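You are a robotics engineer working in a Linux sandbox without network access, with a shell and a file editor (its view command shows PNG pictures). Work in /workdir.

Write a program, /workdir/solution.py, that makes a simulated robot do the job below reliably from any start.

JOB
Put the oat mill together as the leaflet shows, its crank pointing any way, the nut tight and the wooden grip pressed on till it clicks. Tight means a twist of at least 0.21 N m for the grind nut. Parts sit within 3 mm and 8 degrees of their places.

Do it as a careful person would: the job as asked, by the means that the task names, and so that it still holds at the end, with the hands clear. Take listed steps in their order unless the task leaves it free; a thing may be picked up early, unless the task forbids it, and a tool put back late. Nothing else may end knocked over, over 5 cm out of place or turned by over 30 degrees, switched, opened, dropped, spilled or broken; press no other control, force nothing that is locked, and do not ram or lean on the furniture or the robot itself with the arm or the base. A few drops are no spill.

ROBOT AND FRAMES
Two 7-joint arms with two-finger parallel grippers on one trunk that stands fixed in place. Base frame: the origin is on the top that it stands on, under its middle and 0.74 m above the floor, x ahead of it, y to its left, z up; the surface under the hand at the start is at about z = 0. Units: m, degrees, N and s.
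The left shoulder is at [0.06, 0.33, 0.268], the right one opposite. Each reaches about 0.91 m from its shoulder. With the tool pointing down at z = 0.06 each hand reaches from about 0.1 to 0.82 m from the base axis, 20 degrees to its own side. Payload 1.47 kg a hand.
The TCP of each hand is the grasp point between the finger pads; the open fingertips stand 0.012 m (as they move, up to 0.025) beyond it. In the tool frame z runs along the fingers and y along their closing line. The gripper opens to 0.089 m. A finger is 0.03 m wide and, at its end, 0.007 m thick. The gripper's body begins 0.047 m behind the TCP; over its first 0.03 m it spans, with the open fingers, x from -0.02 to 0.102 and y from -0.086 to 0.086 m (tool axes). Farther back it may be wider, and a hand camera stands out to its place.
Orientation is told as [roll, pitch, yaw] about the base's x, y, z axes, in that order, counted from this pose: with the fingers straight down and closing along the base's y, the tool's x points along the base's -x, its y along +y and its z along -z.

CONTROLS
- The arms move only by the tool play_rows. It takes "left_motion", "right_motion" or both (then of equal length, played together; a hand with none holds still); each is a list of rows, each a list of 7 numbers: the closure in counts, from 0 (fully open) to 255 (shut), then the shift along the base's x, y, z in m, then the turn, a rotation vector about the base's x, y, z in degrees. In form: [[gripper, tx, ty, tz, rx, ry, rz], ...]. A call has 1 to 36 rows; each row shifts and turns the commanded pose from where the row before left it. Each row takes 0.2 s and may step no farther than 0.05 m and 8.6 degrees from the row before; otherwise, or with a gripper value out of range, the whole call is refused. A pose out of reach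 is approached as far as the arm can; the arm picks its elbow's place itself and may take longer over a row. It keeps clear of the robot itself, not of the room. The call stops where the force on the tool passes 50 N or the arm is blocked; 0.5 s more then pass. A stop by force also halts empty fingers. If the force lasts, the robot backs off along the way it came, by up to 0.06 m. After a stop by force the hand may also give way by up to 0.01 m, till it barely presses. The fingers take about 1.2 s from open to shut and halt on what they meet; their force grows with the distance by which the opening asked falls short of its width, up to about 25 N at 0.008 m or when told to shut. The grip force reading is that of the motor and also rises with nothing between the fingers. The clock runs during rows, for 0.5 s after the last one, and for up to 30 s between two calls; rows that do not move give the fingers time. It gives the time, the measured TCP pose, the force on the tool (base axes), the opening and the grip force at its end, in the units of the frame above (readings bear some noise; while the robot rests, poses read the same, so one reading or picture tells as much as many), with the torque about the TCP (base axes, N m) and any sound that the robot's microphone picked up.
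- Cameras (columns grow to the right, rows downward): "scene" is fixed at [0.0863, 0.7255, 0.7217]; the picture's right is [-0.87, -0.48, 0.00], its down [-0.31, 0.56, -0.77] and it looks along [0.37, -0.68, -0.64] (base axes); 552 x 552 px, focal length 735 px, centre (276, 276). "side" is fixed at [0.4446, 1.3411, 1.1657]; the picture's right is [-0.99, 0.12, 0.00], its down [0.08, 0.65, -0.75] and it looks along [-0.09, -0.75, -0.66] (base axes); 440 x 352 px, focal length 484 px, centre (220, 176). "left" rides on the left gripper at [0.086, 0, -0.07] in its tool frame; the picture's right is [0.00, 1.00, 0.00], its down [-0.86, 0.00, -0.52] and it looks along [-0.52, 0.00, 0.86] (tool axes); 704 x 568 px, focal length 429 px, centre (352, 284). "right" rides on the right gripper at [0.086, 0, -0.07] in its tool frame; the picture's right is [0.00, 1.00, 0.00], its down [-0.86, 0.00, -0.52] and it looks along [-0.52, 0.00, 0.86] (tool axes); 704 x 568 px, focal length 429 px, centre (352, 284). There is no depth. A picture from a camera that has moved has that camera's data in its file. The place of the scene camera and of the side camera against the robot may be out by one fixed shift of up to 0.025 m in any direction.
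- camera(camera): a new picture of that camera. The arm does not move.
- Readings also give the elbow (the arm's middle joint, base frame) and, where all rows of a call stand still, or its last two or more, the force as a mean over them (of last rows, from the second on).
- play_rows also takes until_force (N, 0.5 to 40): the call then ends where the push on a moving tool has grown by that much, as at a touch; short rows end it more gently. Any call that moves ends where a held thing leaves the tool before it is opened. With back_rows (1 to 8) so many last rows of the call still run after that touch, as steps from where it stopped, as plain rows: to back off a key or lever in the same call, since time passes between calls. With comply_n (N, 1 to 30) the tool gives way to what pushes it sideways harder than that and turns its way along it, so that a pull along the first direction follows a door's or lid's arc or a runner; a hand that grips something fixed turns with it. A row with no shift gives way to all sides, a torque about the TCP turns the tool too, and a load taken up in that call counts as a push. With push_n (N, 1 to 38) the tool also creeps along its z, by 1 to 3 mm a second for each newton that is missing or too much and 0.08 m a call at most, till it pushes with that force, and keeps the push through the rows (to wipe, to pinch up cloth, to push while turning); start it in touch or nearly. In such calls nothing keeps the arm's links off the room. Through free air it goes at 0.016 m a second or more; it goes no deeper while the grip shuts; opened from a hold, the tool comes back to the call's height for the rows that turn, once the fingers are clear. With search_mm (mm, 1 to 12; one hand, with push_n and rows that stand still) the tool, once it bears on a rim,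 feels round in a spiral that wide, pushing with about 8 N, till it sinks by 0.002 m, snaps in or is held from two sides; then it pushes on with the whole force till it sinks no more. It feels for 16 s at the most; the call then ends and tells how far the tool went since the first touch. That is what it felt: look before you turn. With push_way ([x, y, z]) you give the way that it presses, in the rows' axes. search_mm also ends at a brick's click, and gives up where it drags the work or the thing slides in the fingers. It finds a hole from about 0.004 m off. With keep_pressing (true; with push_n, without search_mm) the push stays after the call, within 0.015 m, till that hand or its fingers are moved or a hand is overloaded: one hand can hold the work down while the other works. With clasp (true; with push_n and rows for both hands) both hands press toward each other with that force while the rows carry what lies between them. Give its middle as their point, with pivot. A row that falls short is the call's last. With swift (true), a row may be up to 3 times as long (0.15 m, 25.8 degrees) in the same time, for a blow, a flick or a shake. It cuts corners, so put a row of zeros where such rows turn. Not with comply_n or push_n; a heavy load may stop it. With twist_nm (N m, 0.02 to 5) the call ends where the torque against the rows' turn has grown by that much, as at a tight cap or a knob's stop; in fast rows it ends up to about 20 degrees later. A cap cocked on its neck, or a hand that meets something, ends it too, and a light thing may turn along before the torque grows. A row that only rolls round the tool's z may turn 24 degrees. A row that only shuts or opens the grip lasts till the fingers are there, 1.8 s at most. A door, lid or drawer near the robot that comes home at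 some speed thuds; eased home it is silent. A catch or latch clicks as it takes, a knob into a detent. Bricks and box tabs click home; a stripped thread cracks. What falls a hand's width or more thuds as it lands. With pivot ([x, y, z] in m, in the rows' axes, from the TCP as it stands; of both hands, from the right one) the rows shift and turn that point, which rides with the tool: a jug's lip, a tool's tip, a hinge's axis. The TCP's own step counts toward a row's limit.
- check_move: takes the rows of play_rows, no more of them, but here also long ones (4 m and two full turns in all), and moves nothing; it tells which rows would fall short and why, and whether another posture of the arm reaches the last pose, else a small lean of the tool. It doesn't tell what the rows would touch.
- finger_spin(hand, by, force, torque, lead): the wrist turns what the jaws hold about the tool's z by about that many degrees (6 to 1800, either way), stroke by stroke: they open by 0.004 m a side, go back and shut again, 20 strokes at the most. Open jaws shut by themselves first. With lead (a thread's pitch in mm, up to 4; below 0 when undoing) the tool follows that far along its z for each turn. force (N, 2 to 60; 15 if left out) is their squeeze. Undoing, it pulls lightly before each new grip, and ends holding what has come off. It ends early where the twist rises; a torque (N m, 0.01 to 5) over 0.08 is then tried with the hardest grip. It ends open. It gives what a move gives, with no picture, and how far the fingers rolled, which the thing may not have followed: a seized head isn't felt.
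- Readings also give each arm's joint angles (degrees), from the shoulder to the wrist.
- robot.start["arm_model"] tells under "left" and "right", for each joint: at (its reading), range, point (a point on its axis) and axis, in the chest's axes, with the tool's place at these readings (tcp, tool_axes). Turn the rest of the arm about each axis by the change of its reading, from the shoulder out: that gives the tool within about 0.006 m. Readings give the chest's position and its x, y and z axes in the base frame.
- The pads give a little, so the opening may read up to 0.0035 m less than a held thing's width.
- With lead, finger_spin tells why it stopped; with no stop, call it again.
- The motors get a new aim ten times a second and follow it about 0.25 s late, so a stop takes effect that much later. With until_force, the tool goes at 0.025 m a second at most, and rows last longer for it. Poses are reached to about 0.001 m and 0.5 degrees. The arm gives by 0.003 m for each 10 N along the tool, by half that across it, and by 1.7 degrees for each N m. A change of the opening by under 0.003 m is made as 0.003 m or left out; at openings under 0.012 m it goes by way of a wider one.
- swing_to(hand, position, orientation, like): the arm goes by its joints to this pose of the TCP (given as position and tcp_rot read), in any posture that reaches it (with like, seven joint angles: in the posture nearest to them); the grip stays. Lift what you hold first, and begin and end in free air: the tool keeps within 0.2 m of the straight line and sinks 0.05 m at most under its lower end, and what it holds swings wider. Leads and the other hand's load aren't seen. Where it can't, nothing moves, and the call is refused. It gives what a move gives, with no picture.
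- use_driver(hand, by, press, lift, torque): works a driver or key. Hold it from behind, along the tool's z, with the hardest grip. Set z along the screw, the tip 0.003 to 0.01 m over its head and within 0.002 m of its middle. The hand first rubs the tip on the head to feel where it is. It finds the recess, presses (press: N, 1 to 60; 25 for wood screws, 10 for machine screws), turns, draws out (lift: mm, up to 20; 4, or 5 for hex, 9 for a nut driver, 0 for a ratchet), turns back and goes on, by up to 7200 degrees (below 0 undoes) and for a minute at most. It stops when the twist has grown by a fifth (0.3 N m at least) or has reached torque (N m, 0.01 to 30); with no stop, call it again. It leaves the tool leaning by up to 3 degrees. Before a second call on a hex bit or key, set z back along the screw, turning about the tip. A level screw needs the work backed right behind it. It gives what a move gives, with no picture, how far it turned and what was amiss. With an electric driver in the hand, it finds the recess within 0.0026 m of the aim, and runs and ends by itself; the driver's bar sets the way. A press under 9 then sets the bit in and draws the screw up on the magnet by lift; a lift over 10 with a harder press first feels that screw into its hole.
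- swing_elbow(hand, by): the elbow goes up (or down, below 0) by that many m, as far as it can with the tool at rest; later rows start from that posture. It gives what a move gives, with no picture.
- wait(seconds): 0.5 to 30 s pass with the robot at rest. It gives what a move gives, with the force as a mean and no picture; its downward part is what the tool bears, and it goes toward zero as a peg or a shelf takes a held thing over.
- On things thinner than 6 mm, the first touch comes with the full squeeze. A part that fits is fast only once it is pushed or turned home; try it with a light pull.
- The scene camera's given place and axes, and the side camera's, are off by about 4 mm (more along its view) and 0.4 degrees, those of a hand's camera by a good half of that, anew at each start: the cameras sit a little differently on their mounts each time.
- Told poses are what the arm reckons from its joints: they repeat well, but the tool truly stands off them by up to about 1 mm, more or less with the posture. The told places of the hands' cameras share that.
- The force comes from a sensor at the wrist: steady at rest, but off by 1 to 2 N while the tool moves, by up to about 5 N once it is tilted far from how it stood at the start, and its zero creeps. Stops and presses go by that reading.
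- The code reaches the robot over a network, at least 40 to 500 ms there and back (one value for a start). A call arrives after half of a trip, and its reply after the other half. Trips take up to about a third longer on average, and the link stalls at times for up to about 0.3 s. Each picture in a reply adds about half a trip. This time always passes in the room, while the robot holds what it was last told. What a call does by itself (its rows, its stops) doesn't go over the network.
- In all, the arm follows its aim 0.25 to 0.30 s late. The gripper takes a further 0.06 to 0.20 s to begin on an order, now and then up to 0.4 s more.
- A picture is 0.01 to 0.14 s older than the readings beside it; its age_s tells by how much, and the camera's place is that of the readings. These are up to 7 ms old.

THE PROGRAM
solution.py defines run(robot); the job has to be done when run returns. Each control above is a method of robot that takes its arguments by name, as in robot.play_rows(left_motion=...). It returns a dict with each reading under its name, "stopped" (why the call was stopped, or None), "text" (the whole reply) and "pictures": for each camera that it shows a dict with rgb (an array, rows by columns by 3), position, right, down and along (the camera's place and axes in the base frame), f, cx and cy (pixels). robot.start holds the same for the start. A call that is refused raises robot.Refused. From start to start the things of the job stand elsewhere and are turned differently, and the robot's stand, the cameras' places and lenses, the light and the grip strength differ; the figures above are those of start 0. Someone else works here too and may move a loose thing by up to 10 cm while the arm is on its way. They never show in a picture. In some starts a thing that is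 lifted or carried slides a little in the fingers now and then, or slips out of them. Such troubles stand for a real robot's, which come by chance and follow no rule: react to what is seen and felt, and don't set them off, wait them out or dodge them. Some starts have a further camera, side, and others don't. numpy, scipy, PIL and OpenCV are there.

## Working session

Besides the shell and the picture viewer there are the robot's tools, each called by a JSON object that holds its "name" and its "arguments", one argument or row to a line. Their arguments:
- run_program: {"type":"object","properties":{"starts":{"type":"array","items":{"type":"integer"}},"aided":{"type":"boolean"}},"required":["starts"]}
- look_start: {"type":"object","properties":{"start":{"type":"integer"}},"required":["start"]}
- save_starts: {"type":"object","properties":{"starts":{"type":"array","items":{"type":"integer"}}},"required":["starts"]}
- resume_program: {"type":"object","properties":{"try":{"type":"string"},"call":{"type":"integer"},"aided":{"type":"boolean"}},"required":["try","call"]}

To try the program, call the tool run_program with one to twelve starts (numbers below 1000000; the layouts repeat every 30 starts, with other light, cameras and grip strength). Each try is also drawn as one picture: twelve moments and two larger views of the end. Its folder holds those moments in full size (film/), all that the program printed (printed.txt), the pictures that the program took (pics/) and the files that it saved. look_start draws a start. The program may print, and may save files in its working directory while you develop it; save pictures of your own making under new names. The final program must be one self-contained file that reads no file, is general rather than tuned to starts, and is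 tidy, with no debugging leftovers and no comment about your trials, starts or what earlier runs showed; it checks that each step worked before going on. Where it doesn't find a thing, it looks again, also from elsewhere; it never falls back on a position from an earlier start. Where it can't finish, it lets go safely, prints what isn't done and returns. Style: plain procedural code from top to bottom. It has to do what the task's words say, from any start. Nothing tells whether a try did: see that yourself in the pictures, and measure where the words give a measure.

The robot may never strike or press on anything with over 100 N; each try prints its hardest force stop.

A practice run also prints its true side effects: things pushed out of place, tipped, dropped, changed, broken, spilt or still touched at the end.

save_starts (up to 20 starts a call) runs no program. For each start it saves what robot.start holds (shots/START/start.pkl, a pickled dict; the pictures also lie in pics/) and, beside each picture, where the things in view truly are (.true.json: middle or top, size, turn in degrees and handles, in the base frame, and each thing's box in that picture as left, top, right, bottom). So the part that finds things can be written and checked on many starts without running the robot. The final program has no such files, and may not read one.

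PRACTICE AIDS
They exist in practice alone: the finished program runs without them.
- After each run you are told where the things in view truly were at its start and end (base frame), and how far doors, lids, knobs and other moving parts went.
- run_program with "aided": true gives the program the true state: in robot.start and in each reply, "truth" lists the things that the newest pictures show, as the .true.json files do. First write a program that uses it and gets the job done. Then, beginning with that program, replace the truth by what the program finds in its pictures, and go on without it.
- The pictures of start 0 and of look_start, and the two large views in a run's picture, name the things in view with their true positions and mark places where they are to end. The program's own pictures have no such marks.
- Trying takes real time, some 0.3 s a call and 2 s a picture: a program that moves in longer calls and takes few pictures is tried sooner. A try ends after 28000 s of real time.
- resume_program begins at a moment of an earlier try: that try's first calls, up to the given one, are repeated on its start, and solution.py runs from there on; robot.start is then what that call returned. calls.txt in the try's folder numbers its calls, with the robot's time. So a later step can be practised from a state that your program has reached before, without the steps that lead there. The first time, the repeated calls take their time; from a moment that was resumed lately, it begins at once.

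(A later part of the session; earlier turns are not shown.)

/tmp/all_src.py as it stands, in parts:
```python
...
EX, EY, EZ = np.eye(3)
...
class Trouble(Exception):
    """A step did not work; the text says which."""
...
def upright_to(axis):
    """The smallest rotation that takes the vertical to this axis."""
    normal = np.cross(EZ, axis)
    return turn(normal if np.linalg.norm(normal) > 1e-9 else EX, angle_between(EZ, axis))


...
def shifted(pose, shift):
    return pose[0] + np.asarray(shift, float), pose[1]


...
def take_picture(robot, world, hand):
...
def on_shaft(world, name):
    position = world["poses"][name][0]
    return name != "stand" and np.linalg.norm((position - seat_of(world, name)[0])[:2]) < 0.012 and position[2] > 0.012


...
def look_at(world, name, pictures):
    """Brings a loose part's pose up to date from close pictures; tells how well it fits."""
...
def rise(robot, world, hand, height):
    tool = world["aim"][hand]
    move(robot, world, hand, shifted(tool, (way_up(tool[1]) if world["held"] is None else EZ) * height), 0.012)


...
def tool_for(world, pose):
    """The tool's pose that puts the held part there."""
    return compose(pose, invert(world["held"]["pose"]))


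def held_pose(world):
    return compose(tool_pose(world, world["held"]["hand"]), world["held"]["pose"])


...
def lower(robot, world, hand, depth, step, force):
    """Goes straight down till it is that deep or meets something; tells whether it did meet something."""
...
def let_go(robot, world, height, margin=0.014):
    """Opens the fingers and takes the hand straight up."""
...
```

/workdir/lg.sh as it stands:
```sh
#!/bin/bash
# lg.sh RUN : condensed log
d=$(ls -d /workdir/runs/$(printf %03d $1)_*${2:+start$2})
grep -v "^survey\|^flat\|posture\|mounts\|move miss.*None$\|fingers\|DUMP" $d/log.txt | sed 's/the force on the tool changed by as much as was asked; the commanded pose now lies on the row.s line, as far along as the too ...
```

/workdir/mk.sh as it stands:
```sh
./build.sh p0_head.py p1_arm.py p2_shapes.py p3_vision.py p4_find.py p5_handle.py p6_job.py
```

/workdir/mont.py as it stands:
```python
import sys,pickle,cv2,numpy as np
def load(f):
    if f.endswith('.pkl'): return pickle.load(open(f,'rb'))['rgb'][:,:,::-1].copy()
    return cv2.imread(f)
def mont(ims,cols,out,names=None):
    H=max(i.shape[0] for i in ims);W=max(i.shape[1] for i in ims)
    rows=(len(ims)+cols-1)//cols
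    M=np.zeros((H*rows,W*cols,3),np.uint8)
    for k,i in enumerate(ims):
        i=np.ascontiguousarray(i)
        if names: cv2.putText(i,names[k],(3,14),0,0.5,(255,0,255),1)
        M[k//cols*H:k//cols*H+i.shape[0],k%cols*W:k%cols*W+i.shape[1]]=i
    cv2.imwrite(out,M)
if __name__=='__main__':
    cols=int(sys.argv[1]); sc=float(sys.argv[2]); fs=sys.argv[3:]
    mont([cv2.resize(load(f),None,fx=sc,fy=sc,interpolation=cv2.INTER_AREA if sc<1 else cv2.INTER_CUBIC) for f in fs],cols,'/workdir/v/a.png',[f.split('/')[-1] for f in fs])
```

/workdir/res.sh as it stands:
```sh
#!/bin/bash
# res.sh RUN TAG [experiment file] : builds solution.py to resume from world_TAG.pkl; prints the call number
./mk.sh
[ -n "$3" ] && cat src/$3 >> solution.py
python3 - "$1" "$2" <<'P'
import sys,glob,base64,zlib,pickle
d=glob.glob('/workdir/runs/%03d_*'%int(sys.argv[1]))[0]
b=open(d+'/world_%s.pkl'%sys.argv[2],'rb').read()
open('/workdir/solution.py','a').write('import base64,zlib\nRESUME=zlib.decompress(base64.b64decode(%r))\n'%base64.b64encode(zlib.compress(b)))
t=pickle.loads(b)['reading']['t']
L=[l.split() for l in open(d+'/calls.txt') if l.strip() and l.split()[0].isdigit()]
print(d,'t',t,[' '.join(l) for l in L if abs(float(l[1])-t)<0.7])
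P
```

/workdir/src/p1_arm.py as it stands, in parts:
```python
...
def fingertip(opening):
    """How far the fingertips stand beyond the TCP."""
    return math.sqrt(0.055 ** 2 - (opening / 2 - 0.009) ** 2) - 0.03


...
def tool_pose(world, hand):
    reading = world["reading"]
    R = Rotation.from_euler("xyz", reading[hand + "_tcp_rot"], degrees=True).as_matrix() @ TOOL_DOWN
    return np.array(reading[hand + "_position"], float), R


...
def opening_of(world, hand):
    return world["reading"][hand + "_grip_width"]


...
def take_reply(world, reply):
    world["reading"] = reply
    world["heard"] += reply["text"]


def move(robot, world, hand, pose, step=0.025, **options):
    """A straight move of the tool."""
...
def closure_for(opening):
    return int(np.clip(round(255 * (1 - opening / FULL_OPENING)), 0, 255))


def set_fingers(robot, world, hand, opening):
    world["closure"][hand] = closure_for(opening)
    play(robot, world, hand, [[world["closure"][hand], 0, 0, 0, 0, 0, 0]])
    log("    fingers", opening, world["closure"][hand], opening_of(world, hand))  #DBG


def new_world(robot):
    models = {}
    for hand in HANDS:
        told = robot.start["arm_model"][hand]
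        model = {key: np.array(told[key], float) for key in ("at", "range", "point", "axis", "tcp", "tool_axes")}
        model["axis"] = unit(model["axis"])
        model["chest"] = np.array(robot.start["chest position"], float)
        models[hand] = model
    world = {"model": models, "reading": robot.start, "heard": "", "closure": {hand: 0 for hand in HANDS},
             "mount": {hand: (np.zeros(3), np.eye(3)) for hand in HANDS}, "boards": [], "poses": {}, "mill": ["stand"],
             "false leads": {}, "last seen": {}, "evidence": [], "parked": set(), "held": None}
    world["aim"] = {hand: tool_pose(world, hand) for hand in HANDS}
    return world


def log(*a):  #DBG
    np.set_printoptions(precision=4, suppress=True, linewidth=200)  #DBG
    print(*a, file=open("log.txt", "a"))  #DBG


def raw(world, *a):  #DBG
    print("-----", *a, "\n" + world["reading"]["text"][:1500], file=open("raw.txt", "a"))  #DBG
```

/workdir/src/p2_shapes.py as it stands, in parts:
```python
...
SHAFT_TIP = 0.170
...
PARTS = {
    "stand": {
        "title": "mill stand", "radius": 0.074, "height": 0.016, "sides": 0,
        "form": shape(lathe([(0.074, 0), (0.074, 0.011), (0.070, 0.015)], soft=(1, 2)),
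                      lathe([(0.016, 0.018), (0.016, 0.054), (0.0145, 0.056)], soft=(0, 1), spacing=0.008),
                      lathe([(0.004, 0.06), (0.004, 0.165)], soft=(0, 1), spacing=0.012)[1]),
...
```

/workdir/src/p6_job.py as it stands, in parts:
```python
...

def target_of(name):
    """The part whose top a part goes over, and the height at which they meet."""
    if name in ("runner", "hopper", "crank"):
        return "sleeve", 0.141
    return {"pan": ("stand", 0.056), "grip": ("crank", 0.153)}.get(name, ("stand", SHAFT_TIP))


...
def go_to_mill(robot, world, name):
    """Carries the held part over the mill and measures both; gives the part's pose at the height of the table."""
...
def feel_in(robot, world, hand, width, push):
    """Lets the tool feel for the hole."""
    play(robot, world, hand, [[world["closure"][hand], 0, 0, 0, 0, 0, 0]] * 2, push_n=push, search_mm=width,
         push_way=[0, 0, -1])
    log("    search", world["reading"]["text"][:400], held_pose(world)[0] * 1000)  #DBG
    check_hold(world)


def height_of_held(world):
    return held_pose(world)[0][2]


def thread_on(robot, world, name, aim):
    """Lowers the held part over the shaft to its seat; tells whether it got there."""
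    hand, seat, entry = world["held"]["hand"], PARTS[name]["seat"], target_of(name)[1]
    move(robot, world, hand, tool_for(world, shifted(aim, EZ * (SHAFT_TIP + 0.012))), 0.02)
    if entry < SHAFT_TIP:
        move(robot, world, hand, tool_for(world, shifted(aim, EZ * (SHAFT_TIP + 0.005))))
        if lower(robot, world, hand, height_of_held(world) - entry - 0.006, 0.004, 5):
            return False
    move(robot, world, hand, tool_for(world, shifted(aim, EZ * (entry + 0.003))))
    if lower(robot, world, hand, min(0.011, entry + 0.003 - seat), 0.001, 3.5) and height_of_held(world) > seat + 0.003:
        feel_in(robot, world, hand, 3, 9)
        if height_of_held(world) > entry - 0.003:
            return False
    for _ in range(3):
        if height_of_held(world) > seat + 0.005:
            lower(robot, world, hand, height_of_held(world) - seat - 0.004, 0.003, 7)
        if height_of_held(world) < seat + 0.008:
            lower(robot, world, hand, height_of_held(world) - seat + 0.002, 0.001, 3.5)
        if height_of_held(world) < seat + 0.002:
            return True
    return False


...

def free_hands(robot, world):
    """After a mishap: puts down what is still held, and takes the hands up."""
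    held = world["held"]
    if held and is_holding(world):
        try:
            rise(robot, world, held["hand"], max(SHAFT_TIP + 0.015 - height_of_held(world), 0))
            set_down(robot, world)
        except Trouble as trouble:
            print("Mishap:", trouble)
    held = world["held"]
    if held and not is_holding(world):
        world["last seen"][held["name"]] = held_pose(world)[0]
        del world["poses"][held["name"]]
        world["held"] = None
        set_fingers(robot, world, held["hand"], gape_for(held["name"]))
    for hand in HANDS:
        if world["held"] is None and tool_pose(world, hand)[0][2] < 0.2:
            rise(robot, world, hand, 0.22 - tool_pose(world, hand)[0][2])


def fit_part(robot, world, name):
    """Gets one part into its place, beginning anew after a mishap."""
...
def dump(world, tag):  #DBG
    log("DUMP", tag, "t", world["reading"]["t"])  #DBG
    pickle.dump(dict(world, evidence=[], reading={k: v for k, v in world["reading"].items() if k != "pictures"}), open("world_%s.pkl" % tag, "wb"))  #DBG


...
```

{"name": "resume_program", "arguments": {
  "try": "runs/016_start7",
  "call": 410
}}

```text
start 7: the program ran to its end; ended at 942 s after 17 calls; force stops 0; side effects: mill nut is still touched; picture: runs/017_start7/film.png
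truly, at the start (base frame, m): mill stand middle [0.436, 0.001, 0.085], turned -4.0 degrees; flour pan middle [0.433, 0.24, 0.023], turned -170.0 degrees; grey bed stone middle [0.241, 0.278, 0.009], turned 1.0 degrees; square drive sleeve middle [0.467, -0.336, 0.044], turned -82.0 degrees; beige runner stone middle [0.318, 0.305, 0.021], turned -90.0 degrees; copper hopper middle [0.298, -0.355, 0.026], turned -10.0 degrees; black crank middle [0.45, -0.216, 0.033], turned -82.0 degrees; white collar middle [0.298, -0.217, 0.015], turned -25.0 degrees; grind nut middle [0.241, -0.24, 0.008], turned 77.0 degrees; wooden grip middle [0.4, -0.273, 0.023], turned 85.0 degrees; parts board middle [0.383, -0.277, 0.013], turned -82.0 degrees; parts board middle [0.393, 0.275, 0.005], turned -90.0 degrees; oat mill leaflet middle [0.637, -0.027, 0.133], turned -90.0 degrees
truly, at the end (base frame, m): mill stand middle [0.436, 0.001, 0.085], turned -4.0 degrees; flour pan middle [0.437, 0.001, 0.031], turned 74.0 degrees; grey bed stone middle [0.437, 0.001, 0.065], turned 60.0 degrees; beige runner stone middle [0.437, 0.0, 0.085], turned 54.0 degrees; copper hopper middle [0.437, 0.0, 0.112], turned 142.0 degrees; black crank middle [0.459, -0.018, 0.14], turned -39.0 degrees; white collar middle [0.436, 0.0, 0.148], turned 30.0 degrees; grind nut middle [0.436, 0.001, 0.16], turned -55.0 degrees; wooden grip middle [0.395, -0.271, 0.023], turned 154.0 degrees; oat mill leaflet middle [0.637, -0.027, 0.133], turned -90.0 degrees; parts board middle [0.393, 0.275, 0.005], turned -90.0 degrees; parts board middle [0.383, -0.277, 0.013], turned -82.0 degrees
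921.2 [0.4, -1.8, 71.1] [0.4365, 0.0003, 0.1785] [-0.4, -0.2, 0.5] [0.07, -0.05, -0.01] 0.0276 None []
922.4 [0.3, -1.9, 66.2] [0.4365, 0.0007, 0.1785] [0.2, 0.3, 0.4] [0.02, -0.05, 0.41] 0.028 None []
923.7 [0.2, -1.9, 60.2] [0.4365, 0.0008, 0.1784] [-0.1, -0.4, 0.3] [0.05, -0.06, 0.41] 0.028 None []
925.0 [0.5, -1.8, 53.7] [0.4366, 0.0007, 0.1784] [0.7, -0.3, 0.5] [0.13, -0.02, 0.24] 0.0288 None []
926.2 [0.3, -2.0, 47.9] [0.4364, 0.0006, 0.1784] [2.5, 1.3, 0.6] [0.05, -0.02, 0.23] 0.0296 None []
927.5 [0.4, -1.9, 41.6] [0.4361, 0.0002, 0.1783] [0.3, 0.0, 0.6] [-0.04, -0.08, 0.25] 0.0296 None []
928.8 [0.5, -1.8, 35.4] [0.4357, 0.0001, 0.1781] [-3.0, -1.8, 1.5] [0.03, -0.06, 0.14] 0.03 None []
930.0 [0.6, -1.9, 29.2] [0.4359, 0.0003, 0.1781] [-0.6, 0.7, 0.4] [0.01, -0.07, 0.09] 0.0296 None []
931.4 [0.5, -1.7, 23.1] [0.4354, 0.0002, 0.1781] [-3.4, -2.4, 0.9] [0.0, 0.01, -0.06] 0.0288 None []
932.6 [0.6, -1.7, 17.2] [0.4357, 0.0004, 0.1782] [-0.7, -0.8, 0.2] [0.08, -0.02, 0.03] 0.028 None []
933.9 [0.3, -1.7, 11.9] [0.4355, 0.0004, 0.1781] [-3.7, -1.3, 1.0] [0.12, -0.04, 0.31] 0.028 None []
935.1 [0.6, -1.6, 6.0] [0.4356, 0.0004, 0.1781] [-3.0, 0.8, 0.6] [-0.04, 0.02, 0.34] 0.0288 None []
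936.5 [0.4, -1.7, -0.4] [0.4355, 0.0005, 0.1782] [-1.5, -0.7, 0.3] [0.01, -0.08, 0.32] 0.0296 None []
937.8 [0.8, -1.7, -2.0] [0.4358, 0.0003, 0.1785] [1.4, 4.6, 0.5] [0.09, -0.03, 0.15] 0.0296 None []
939.0 [0.8, -1.7, -2.1] [0.4358, 0.0003, 0.1785] [1.2, 4.7, 0.5] [0.09, -0.06, 0.14] 0.0296 None []
940.3 [0.7, -1.7, -2.1] [0.4358, 0.0003, 0.1785] [1.4, 4.8, 0.5] [0.09, -0.04, 0.13] 0.0296 None []
941.6 [0.7, -1.7, -2.1] [0.4358, 0.0003, 0.1785] [1.3, 4.7, 0.5] [0.09, -0.08, 0.12] 0.0296 None []
```

```bash
cd /workdir && python3 - <<'E'
s=open('src/p6_job.py').read()
a=s.index('def thread_on'); b=s.index('def free_hands')
s=s[:a]+'''def enter(robot, world, name, aim):
    """Brings the held part's hole onto what goes into it; tells whether it has gone in."""
    hand, entry = world["held"]["hand"], target_of(name)[1]
    move(robot, world, hand, tool_for(world, shifted(aim, EZ * (SHAFT_TIP + 0.012))), 0.02)
    if entry < SHAFT_TIP and name != "grip":
        move(robot, world, hand, tool_for(world, shifted(aim, EZ * (SHAFT_TIP + 0.005))))
        if lower(robot, world, hand, height_of_held(world) - entry - 0.006, 0.004, 5):
            return False
    move(robot, world, hand, tool_for(world, shifted(aim, EZ * (entry + 0.003))), 0.012)
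    if lower(robot, world, hand, 0.011, 0.001, 3.5) and height_of_held(world) > entry - 0.005:
        feel_in(robot, world, hand, 3, 9)
    return height_of_held(world) < entry - 0.004


def slide_home(robot, world, name):
    """Lowers a part that has gone in till it rests; tells whether that is at its seat."""
    hand, seat = world["held"]["hand"], PARTS[name]["seat"]
    for _ in range(4):
        if height_of_held(world) > seat + 0.006:
            lower(robot, world, hand, height_of_held(world) - seat - 0.004, 0.003, 7)
        if height_of_held(world) < seat + 0.008:
            lower(robot, world, hand, max(height_of_held(world) - seat + 0.003, 0.002), 0.001, 3.5)
        if height_of_held(world) < seat + 0.0022:
            return True
    return False


def tighten(robot, world, hand):
    """Turns the nut, which is between the fingers and on its thread, till it is tight."""
    start, nut = world["aim"][hand], world["poses"]["nut"]
    for _ in range(7):
        take_reply(world, robot.finger_spin(hand=hand, by=720, force=15, torque=NUT_TWIST, lead=NUT_LEAD * 1000))
        raw(world, "spin")  #DBG
        world["aim"][hand], world["closure"][hand] = tool_pose(world, hand), closure_for(opening_of(world, hand))
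        position, R = world["aim"][hand]
        world["poses"]["nut"] = shifted(nut, EZ * (position[2] - start[0][2]))
        stop = world["reading"]["stopped"] or ""
        log("  spin", stop, world["reading"]["fingers rolled"], position * 1000, R[:, 2], world["poses"]["nut"][0][2] * 1000)  #DBG
        if stop or world["poses"]["nut"][0][2] < PARTS["nut"]["seat"] - 0.004:
            break
        move(robot, world, hand, (position, upright_to(-R[:, 2]).T @ R))
    rise(robot, world, hand, 0.05)
    if "torque asked for" in stop and is_seated(world, "nut"):
        world["fast"].add("nut")


def press_on(robot, world, hand):
    for k in range(14):
        stop = lower(robot, world, hand, 0.001, 0.001, 40)
        log(world["reading"]["text"].split("chest axes")[1][55:])
    dump(world, "pressed")
    raise SystemExit


def put_on(robot, world, name):
    hand = world["held"]["hand"]
    for _ in range(3):
        if enter(robot, world, name, go_to_mill(robot, world, name)):
            if name == "nut":
                lower(robot, world, hand, 0.006, 0.001, 3)
                world["poses"]["nut"], world["held"] = held_pose(world), None
                tighten(robot, world, hand)
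            elif name == "grip":
                dump(world, "grip_in")  #DBG
                press_on(robot, world, hand)
            elif slide_home(robot, world, name):
                let_go(robot, world, SHAFT_TIP + 0.025 - PARTS[name]["seat"])
        if world["held"] is None:
            look_at(world, name, [take_picture(robot, world, hand)])
            return
        rise(robot, world, hand, SHAFT_TIP + 0.015 - height_of_held(world))
    raise Trouble("the %s does not go on" % PARTS[name]["title"])


def is_seated(world, name):
    position, R = world["poses"][name]
    return on_shaft(world, name) and abs(position[2] - PARTS[name]["seat"]) < 0.003 and R[2, 2] > 0.995


'''+s[b:]
s=s.replace('def target_of','NUT_TWIST = 0.28\nNUT_LEAD = 0.00125\n\n\ndef target_of',1)
open('src/p6_job.py','w').write(s)
s=open('src/p1_arm.py').read()
s=s.replace('"last seen": {},','"last seen": {}, "fast": set(),')
open('src/p1_arm.py','w').write(s)
E
cat > src/x_nut.py <<'E'
def experiment(robot, world):
    world["fast"] = set()
    hand = "right"
    world["poses"]["nut"], world["held"] = held_pose(world), None
    tighten(robot, world, hand)
    look_at(world, "nut", [take_picture(robot, world, hand)])
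    world["mill"].append("nut")
    dump(world, "grip")
    fit_part(robot, world, "grip")
E
./res.sh 15 nut_down x_nut.py
```

```text
/workdir/runs/015_start7 t 750.2 ['406 750.2 s play_rows']
```

{"name": "resume_program", "arguments": {
  "try": "runs/015_start7",
  "call": 406
}}

```text
start 7: the program ran to its end; ended at 1029 s after 75 calls; force stops 0; side effects: mill grip is still touched; picture: runs/018_start7/film.png
truly, at the start (base frame, m): mill stand middle [0.436, 0.001, 0.085], turned -4.0 degrees; flour pan middle [0.433, 0.24, 0.023], turned -170.0 degrees; grey bed stone middle [0.241, 0.278, 0.009], turned 1.0 degrees; square drive sleeve middle [0.467, -0.336, 0.044], turned -82.0 degrees; beige runner stone middle [0.318, 0.305, 0.021], turned -90.0 degrees; copper hopper middle [0.298, -0.355, 0.026], turned -10.0 degrees; black crank middle [0.45, -0.216, 0.033], turned -82.0 degrees; white collar middle [0.298, -0.217, 0.015], turned -25.0 degrees; grind nut middle [0.241, -0.24, 0.008], turned 77.0 degrees; wooden grip middle [0.4, -0.273, 0.023], turned 85.0 degrees; parts board middle [0.383, -0.277, 0.013], turned -82.0 degrees; parts board middle [0.393, 0.275, 0.005], turned -90.0 degrees; oat mill leaflet middle [0.637, -0.027, 0.133], turned -90.0 degrees
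truly, at the end (base frame, m): mill stand middle [0.436, 0.001, 0.085], turned -4.0 degrees; flour pan middle [0.437, 0.001, 0.031], turned 74.0 degrees; grey bed stone middle [0.436, 0.001, 0.065], turned 61.0 degrees; beige runner stone middle [0.437, 0.0, 0.085], turned 54.0 degrees; copper hopper middle [0.437, 0.0, 0.112], turned 144.0 degrees; black crank middle [0.46, -0.017, 0.14], turned -37.0 degrees; white collar middle [0.436, 0.001, 0.148], turned 35.0 degrees; grind nut middle [0.436, 0.001, 0.16], turned -30.0 degrees; wooden grip middle [0.49, -0.039, 0.152], turned -88.0 degrees; oat mill leaflet middle [0.637, -0.027, 0.133], turned -90.0 degrees; parts board middle [0.383, -0.277, 0.013], turned -82.0 degrees; parts board middle [0.393, 0.275, 0.005], turned -90.0 degrees
```

```bash
cd /workdir && ./lg.sh 18 | grep -v "picture\|^$"; python3 mont.py 5 1 $(ls runs/018_start7/o*.jpg)
```

```text
 spin 720.0 [436.6 0.8 184.8] [-0.001 0.0106 -0.9999] 158.22856256865757
 spin 720.0 [436.7 0.6 182. ] [-0.0069 0.0127 -0.9999] 155.42856256865755
 spin 720.0 [436.5 0.7 179.5] [-0.0077 0.0088 -0.9999] 152.92856256865755
 spin the twist at the wrist rose to the torque asked for 85.0 [436.3 0.8 178.5] [ 0. 0. -1.] 151.92856256865755
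 on shaft [(np.float64(0.82), np.float64(152.9)), (np.float64(0.82), np.float64(152.2))]
 look at nut 0.82 [435.7429 0.0445 152.9467] [ 0.0003 -0.0019 1. ] 0.0 moved [-1.3653 -0.6664 1.0181]
 grasp grip right (180, 60) direct False 7.7 of 24
 look at grip 0.53 [ 392.6815 -291.073 13.8029] [0.038 0.8628 0.5041] 90.0 moved [-6.1239 -4.007 -1.9141]
 grasp grip right (180, 10) direct True 1.89 of 92
 look at grip 0.72 [ 398.2343 -253.852 20.3249] [-0.134 -0.9849 0.1094] -93.3 moved [2.8013 7.6571 0.2074]
 grasp grip right (180, 50) direct False 7.36 of 30
 look at grip 0.56 [ 395.3547 -253.8543 19.3299] [-0.0998 -0.9921 0.0756] -93.9 moved [-2.3326 -0.1176 -1.5361]
 look at grip 0.61 [ 395.2607 -255.1088 20.1671] [-0.0941 -0.9896 0.1087] -92.7 moved [-0.003 -1.2142 1.3664]
 at grasp None 0.77 [-0.1 -0.9 0.6]
 closed 0.026 [ 0. -0.8 0.6] hold [-10.4159 0. 33.1742] was y 0.3512917220102052
 lifted 0.026 [-0.2 -0.9 -0.1]
 in hand 0.0 0.6 [ 1.9976 0.0289 -2.0064] [-0.0052 -6.7003 -0.0862]
 in hand 0.15 0.57 [0.5238 0.3187 0.8388] [-0.0329 -0.0286 -0.0152]
 set down grip lean 57 tilt -6.0 74
 lower 0.02 None [ 0. -1.4 0.4] [ 310.1863 -101.3395 6.5905]
 lower 0.009 r9: TOUCH [ 0.2 -1.6 1.1] [ 310.1863 -101.3395 -1.1095]
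 look at grip 0.6 [ 309.9312 -100.2089 -0.0011] [-0. 0. 1.] 89.7 moved [-0.2427 -0.4844 -0.0011]
 grasp grip right (120, 0) direct True 0.5 of 426
 look at grip 0.82 [ 310.691 -100.3387 0.0137] [-0. 0. 1.] -0.0 moved [ 0.7595 -0.1299 0.0148]
 look at grip 0.83 [ 310.3443 -100.1956 0.0316] [-0. 0. 1.] -0.0 moved [-0.3466 0.1432 0.0179]
 at grasp None 0.84 [-0.2 0. 0.4]
 closed 0.0256 [-0.3 -0.1 0.4] hold [ 0.0372 -0. 34.9688] was y -0.23054194772939574
 lifted 0.0256 [ 0. -0.3 -0.2]
 fitting room 0.0124 lean -0.2
 in hand 0.0 0.77 [0.3585 0.4653 0.2153] [0.0113 0.1617 0.0003]
 mill 0.56 [ 0.7659 0.2304 -0. ] 17.85930990895566
 aim crank 0.57 [437.2664 0.3732 127.7612] [ 0.6928 -0.8419 0.7612] -37.4 -38.8
 lower 0.011 None [-0.4 -0.2 0.4] [489.9929 -40.2557 144.7492]
 lower 0.001 None [-0.2 -0.1 0.4] [489.9929 -40.4557 143.7492]
 lower 0.001 None [-0.2 0. 0.5] [489.9929 -40.4557 143.8492]
 lower 0.001 None [-0.1 -0.3 0.4] [489.8929 -40.3557 142.6492]
 lower 0.001 None [-0.2 -0.1 0.2] [489.8929 -40.2557 141.4492]
 lower 0.001 None [-0.2 -0.4 0.1] [489.7929 -40.3557 140.3492]
 lower 0.001 None [-0.1 -0.2 0. ] [489.6929 -40.2557 139.3492]
 lower 0.001 None [-0.3 -0.2 0.2] [489.6929 -40.4557 138.0492]
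 lower 0.001 None [-0.3 0. 0.3] [489.4929 -40.3557 136.9492]
 lower 0.001 None [-0.1 0.1 0.3] [489.6929 -40.5557 135.7492]
 lower 0.001 None [-0.3 0. 0.8] [489.8929 -40.4557 135.3492]
 lower 0.001 None [-0.2 0. 2.4] [490.077 -40.2971 135.2484]
 lower 0.001 None [-0.7 -0.3 4.4] [490.1929 -40.1557 135.1492]
1.0]]
 lower 0.001 None [-1.8 -0.9 6. ] [490.277 -39.8971 135.1484]
1.0]]
 lower 0.001 None [-0.7 -0.3 7.3] [490.2345 -39.7806 135.1474]
1.0]]
```

View /workdir/v/a.png

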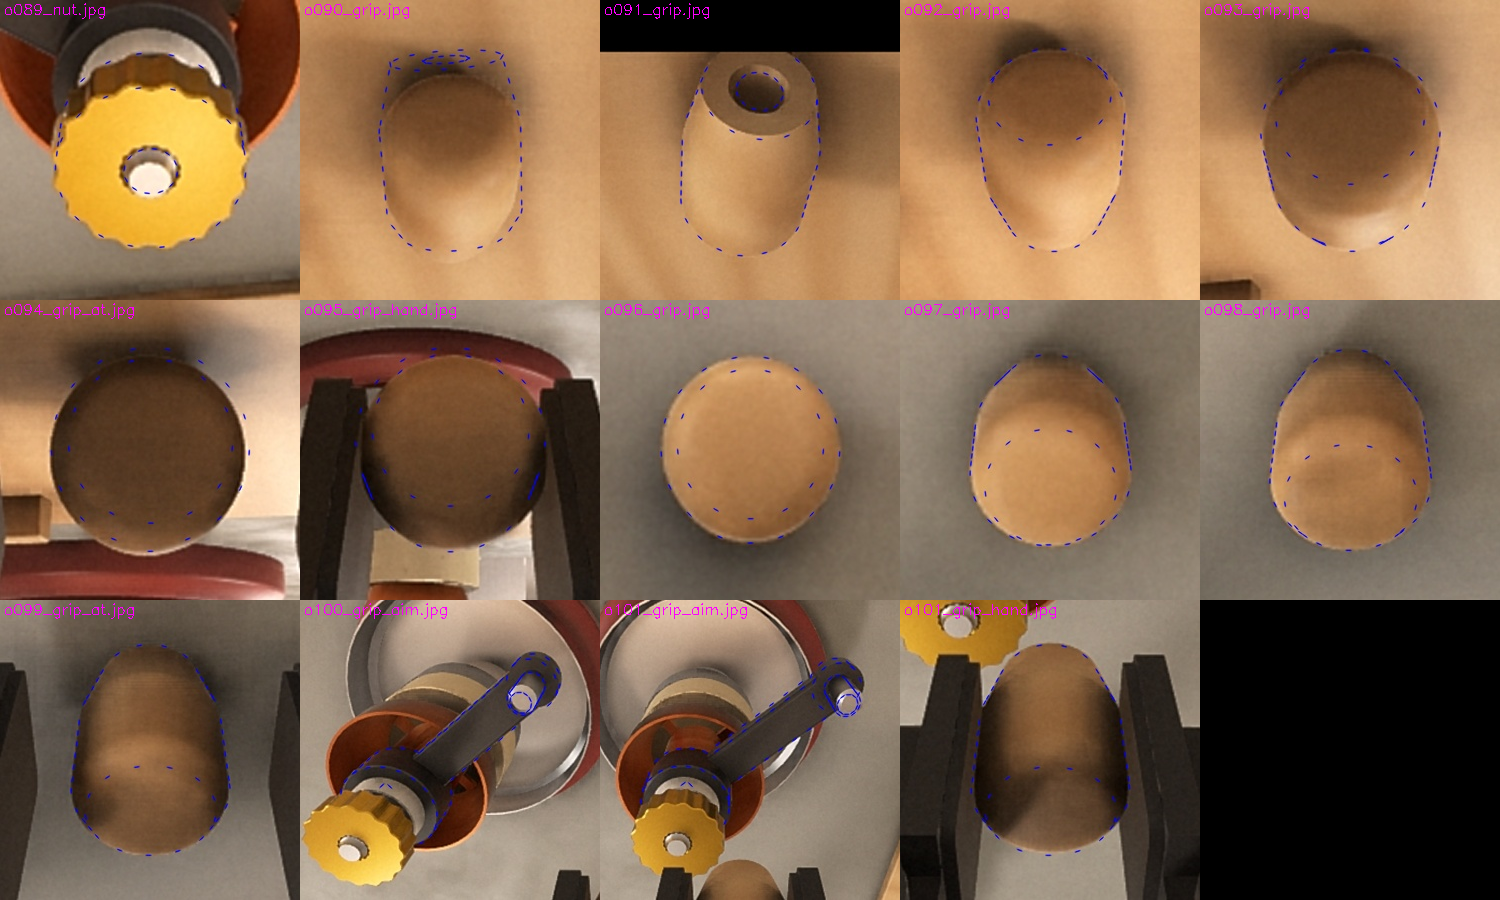

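```bash
cd /workdir && tail -22 runs/018_start7/raw.txt | tail -4; cat > src/x_nut.py <<'E'
def experiment(robot, world):
    hand = "right"
    def tell(r):
        take_reply(world, r)
        print(r["t"], r["right_position"], r["right_force"], r["right_torque"], r["right_grip_width"], r["stopped"], [l for l in r["text"].split("\n") if not l.startswith(("left", "chest", "right", "t:"))])
    for k in range(16):
        tell(robot.play_rows(right_motion=[[255,0,0,-0.001,0,0,0]]))
        if world["reading"]["right_force"][2] > 36: break
E
./res.sh 18 pressed x_nut.py; grep -i -n "sound\|click\|heard" runs/018_start7/raw.txt | head
```

```text
right_elbow: [0.155, -0.2631, 0.5421]
right joints allow a turn about the tool's z of: [160.0, -200.0]
chest position: [-0.0003, 0.0, 0.2681]
chest axes: [[1.0, 0.0, 0.0001], [0.0, 1.0, 0.0], [-0.0001, 0.0, 1.0]]
/workdir/runs/018_start7 t 1028.6 ['481 1028.6 s play_rows']
```

{"name": "resume_program", "arguments": {
  "try": "runs/018_start7",
  "call": 481
}}

```text
start 7: the program ran to its end; ended at 1043 s after 16 calls; force stops 0; side effects: mill grip is still touched; picture: runs/019_start7/film.png
truly, at the start (base frame, m): mill stand middle [0.436, 0.001, 0.085], turned -4.0 degrees; flour pan middle [0.433, 0.24, 0.023], turned -170.0 degrees; grey bed stone middle [0.241, 0.278, 0.009], turned 1.0 degrees; square drive sleeve middle [0.467, -0.336, 0.044], turned -82.0 degrees; beige runner stone middle [0.318, 0.305, 0.021], turned -90.0 degrees; copper hopper middle [0.298, -0.355, 0.026], turned -10.0 degrees; black crank middle [0.45, -0.216, 0.033], turned -82.0 degrees; white collar middle [0.298, -0.217, 0.015], turned -25.0 degrees; grind nut middle [0.241, -0.24, 0.008], turned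 77.0 degrees; wooden grip middle [0.4, -0.273, 0.023], turned 85.0 degrees; parts board middle [0.383, -0.277, 0.013], turned -82.0 degrees; parts board middle [0.393, 0.275, 0.005], turned -90.0 degrees; oat mill leaflet middle [0.637, -0.027, 0.133], turned -90.0 degrees
truly, at the end (base frame, m): mill stand middle [0.436, 0.001, 0.085], turned -4.0 degrees; flour pan middle [0.437, 0.001, 0.031], turned 74.0 degrees; grey bed stone middle [0.436, 0.001, 0.065], turned 61.0 degrees; beige runner stone middle [0.437, 0.0, 0.085], turned 55.0 degrees; copper hopper middle [0.437, 0.0, 0.112], turned 144.0 degrees; black crank middle [0.461, -0.017, 0.14], turned -35.0 degrees; white collar middle [0.436, 0.001, 0.148], turned 36.0 degrees; grind nut middle [0.436, 0.001, 0.16], turned -30.0 degrees; wooden grip middle [0.491, -0.038, 0.152], turned -87.0 degrees; oat mill leaflet middle [0.637, -0.027, 0.133], turned -90.0 degrees; parts board middle [0.383, -0.277, 0.013], turned -82.0 degrees; parts board middle [0.393, 0.275, 0.005], turned -90.0 degrees
1029.7 [0.4909, -0.0391, 0.1709] [-2.1, -1.4, 10.3] [-0.04, 0.03, 0.0] 0.026 None []
1030.5 [0.4912, -0.039, 0.1707] [-2.8, -1.8, 11.6] [-0.05, 0.02, 0.0] 0.026 None []
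1031.4 [0.4913, -0.0388, 0.1707] [-2.4, -1.6, 11.5] [-0.02, 0.04, 0.0] 0.026 None []
1032.2 [0.4914, -0.0384, 0.1698] [-1.7, -1.4, 11.8] [-0.02, -0.01, -0.01] 0.026 None []
1033.1 [0.4917, -0.0382, 0.169] [-2.1, -1.7, 13.1] [-0.03, 0.0, 0.0] 0.026 None []
1034.0 [0.492, -0.0382, 0.1686] [-2.9, -0.8, 13.6] [-0.01, 0.02, 0.0] 0.0256 None []
1034.8 [0.4921, -0.038, 0.1684] [-2.6, -2.0, 14.0] [-0.04, 0.02, 0.01] 0.0256 None []
1035.7 [0.4923, -0.0379, 0.1673] [-1.1, -0.8, 13.4] [-0.03, 0.01, 0.0] 0.0256 None []
1036.5 [0.4925, -0.0379, 0.1667] [-1.4, 0.2, 13.3] [-0.02, 0.0, 0.01] 0.0256 None []
1037.4 [0.4924, -0.0381, 0.1656] [-1.0, -0.7, 13.9] [-0.04, -0.02, 0.01] 0.0256 None []
1038.2 [0.4926, -0.0381, 0.1656] [-1.8, -0.3, 14.9] [0.0, 0.01, 0.01] 0.0256 None []
1039.1 [0.4928, -0.038, 0.1651] [-2.0, -0.3, 15.5] [-0.03, 0.0, 0.01] 0.0256 None []
1039.9 [0.4931, -0.0374, 0.1639] [-2.2, -0.6, 16.2] [-0.01, 0.04, 0.0] 0.0252 None []
1040.8 [0.4929, -0.0375, 0.1635] [-1.2, -0.2, 16.3] [0.03, 0.01, 0.01] 0.0252 None []
1041.7 [0.4929, -0.0374, 0.163] [-0.7, -1.2, 16.4] [0.01, 0.0, 0.0] 0.0252 None []
1042.5 [0.4932, -0.0374, 0.1623] [-1.1, -0.2, 16.6] [0.02, 0.02, 0.0] 0.0252 None []
```

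```bash
cd /workdir && cat > src/x_nut.py <<'E'
def experiment(robot, world):
    hand = "right"
    def tell(r):
        take_reply(world, r)
        print(r["t"], r["right_position"], r["right_force"], r["right_torque"], r["right_grip_width"], r["stopped"], [l for l in r["text"].split("\n") if not l.startswith(("left", "chest", "right", "t:"))], [k for k in r if not k.startswith(("left","right","chest"))][3:])
    slide_home(robot, world, "grip")
    let_go(robot, world, 0.035)
    set_fingers(robot, world, hand, 0)
    R = world["aim"][hand][1]
    top = world["poses"]["grip"][0] + EZ * 0.032
    move(robot, world, hand, (top + EZ * (fingertip(0) + 0.004), R))
    print(top, fingertip(0))
    lower(robot, world, hand, 0.01, 0.001, 3)
    tell(world["reading"])
    for k in range(16):
        tell(robot.play_rows(right_motion=[[255,0,0,-0.001,0,0,0]]))
        if world["reading"]["right_force"][2] > 40: break
E
./res.sh 18 grip_in x_nut.py
```

```text
/workdir/runs/018_start7 t 1016.7 ['467 1016.7 s play_rows']
```

{"name": "resume_program", "arguments": {
  "try": "runs/018_start7",
  "call": 467
}}

```text
start 7: the program ran to its end; ended at 1041 s after 23 calls; force stops 0; side effects: mill grip is still touched; picture: runs/020_start7/film.png
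truly, at the start (base frame, m): mill stand middle [0.436, 0.001, 0.085], turned -4.0 degrees; flour pan middle [0.433, 0.24, 0.023], turned -170.0 degrees; grey bed stone middle [0.241, 0.278, 0.009], turned 1.0 degrees; square drive sleeve middle [0.467, -0.336, 0.044], turned -82.0 degrees; beige runner stone middle [0.318, 0.305, 0.021], turned -90.0 degrees; copper hopper middle [0.298, -0.355, 0.026], turned -10.0 degrees; black crank middle [0.45, -0.216, 0.033], turned -82.0 degrees; white collar middle [0.298, -0.217, 0.015], turned -25.0 degrees; grind nut middle [0.241, -0.24, 0.008], turned 77.0 degrees; wooden grip middle [0.4, -0.273, 0.023], turned 85.0 degrees; parts board middle [0.383, -0.277, 0.013], turned -82.0 degrees; parts board middle [0.393, 0.275, 0.005], turned -90.0 degrees; oat mill leaflet middle [0.637, -0.027, 0.133], turned -90.0 degrees
truly, at the end (base frame, m): mill stand middle [0.436, 0.001, 0.085], turned -4.0 degrees; flour pan middle [0.437, 0.001, 0.031], turned 74.0 degrees; grey bed stone middle [0.436, 0.001, 0.065], turned 61.0 degrees; beige runner stone middle [0.437, 0.0, 0.085], turned 55.0 degrees; copper hopper middle [0.437, 0.0, 0.112], turned 144.0 degrees; black crank middle [0.461, -0.016, 0.14], turned -35.0 degrees; white collar middle [0.437, 0.001, 0.148], turned 37.0 degrees; grind nut middle [0.436, 0.001, 0.16], turned -30.0 degrees; wooden grip middle [0.491, -0.037, 0.151], turned -76.0 degrees; oat mill leaflet middle [0.637, -0.027, 0.133], turned -90.0 degrees; parts board middle [0.383, -0.277, 0.013], turned -82.0 degrees; parts board middle [0.393, 0.275, 0.005], turned -90.0 degrees
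[ 0.4901 -0.0395  0.1681] 0.024258639865002145
1026.8 [0.4903, -0.0398, 0.1932] [-0.3, -0.1, 0.9] [0.0, -0.03, 0.01] 0.0 stopped in row 7 (right hand): the force on the tool changed by as much as was asked; the commanded pose now lies on the row's line, as far along as the tool got ["stopped in row 7 (right hand): the force on the tool changed by as much as was asked; the commanded pose now lies on the row's line, as far along as the tool got"] ['stopped in row 7 (right hand)', 'pictures']
1027.6 [0.4905, -0.0397, 0.1931] [-0.2, -0.1, 2.3] [0.01, -0.05, 0.01] 0.0 None [] ['pictures']
1028.5 [0.4905, -0.0396, 0.1931] [-0.7, -0.4, 4.2] [0.0, -0.01, 0.0] 0.0 None [] ['pictures']
1029.3 [0.4904, -0.0397, 0.193] [0.0, -0.2, 5.4] [0.02, -0.04, 0.0] 0.0 None [] ['pictures']
1030.2 [0.4907, -0.0394, 0.193] [-1.8, -1.1, 7.5] [-0.05, 0.04, 0.0] 0.0 None [] ['pictures']
1031.1 [0.4906, -0.0394, 0.1929] [-1.3, -1.0, 8.7] [-0.03, 0.01, -0.01] 0.0 None [] ['pictures']
1031.9 [0.4907, -0.0393, 0.1929] [-1.7, -1.2, 10.2] [-0.05, 0.04, -0.01] 0.0 None [] ['pictures']
1032.8 [0.4909, -0.039, 0.1926] [-2.3, -1.6, 11.8] [-0.05, 0.06, 0.0] 0.0 None [] ['pictures']
1033.6 [0.491, -0.0388, 0.1926] [-3.1, -2.0, 13.3] [-0.08, 0.09, 0.0] 0.0 None [] ['pictures']
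1034.5 [0.4912, -0.0386, 0.1926] [-2.8, -1.8, 13.2] [-0.06, 0.09, 0.0] 0.0 None [] ['pictures']
1035.3 [0.4914, -0.0386, 0.1925] [-3.2, -2.0, 15.9] [-0.06, 0.08, 0.0] 0.0 None [] ['pictures']
1036.2 [0.4916, -0.0386, 0.1925] [-3.7, -1.5, 17.3] [-0.05, 0.13, 0.0] 0.0 None [] ['pictures']
1037.0 [0.4918, -0.0385, 0.1925] [-3.3, -1.2, 17.2] [-0.06, 0.12, 0.0] 0.0 None [] ['pictures']
1037.9 [0.492, -0.0384, 0.1924] [-4.2, -1.7, 18.7] [-0.06, 0.16, 0.0] 0.0 None [] ['pictures']
1038.8 [0.4921, -0.0381, 0.1925] [-4.9, -2.1, 20.2] [-0.07, 0.2, 0.01] 0.0 None [] ['pictures']
1039.6 [0.4922, -0.038, 0.1924] [-3.9, -1.7, 21.3] [-0.06, 0.17, 0.0] 0.0 None [] ['pictures']
1040.5 [0.4919, -0.038, 0.1915] [-4.9, -2.1, 22.0] [-0.07, 0.19, 0.02] 0.0 None ['heard: snap'] ['heard', 'pictures']
```

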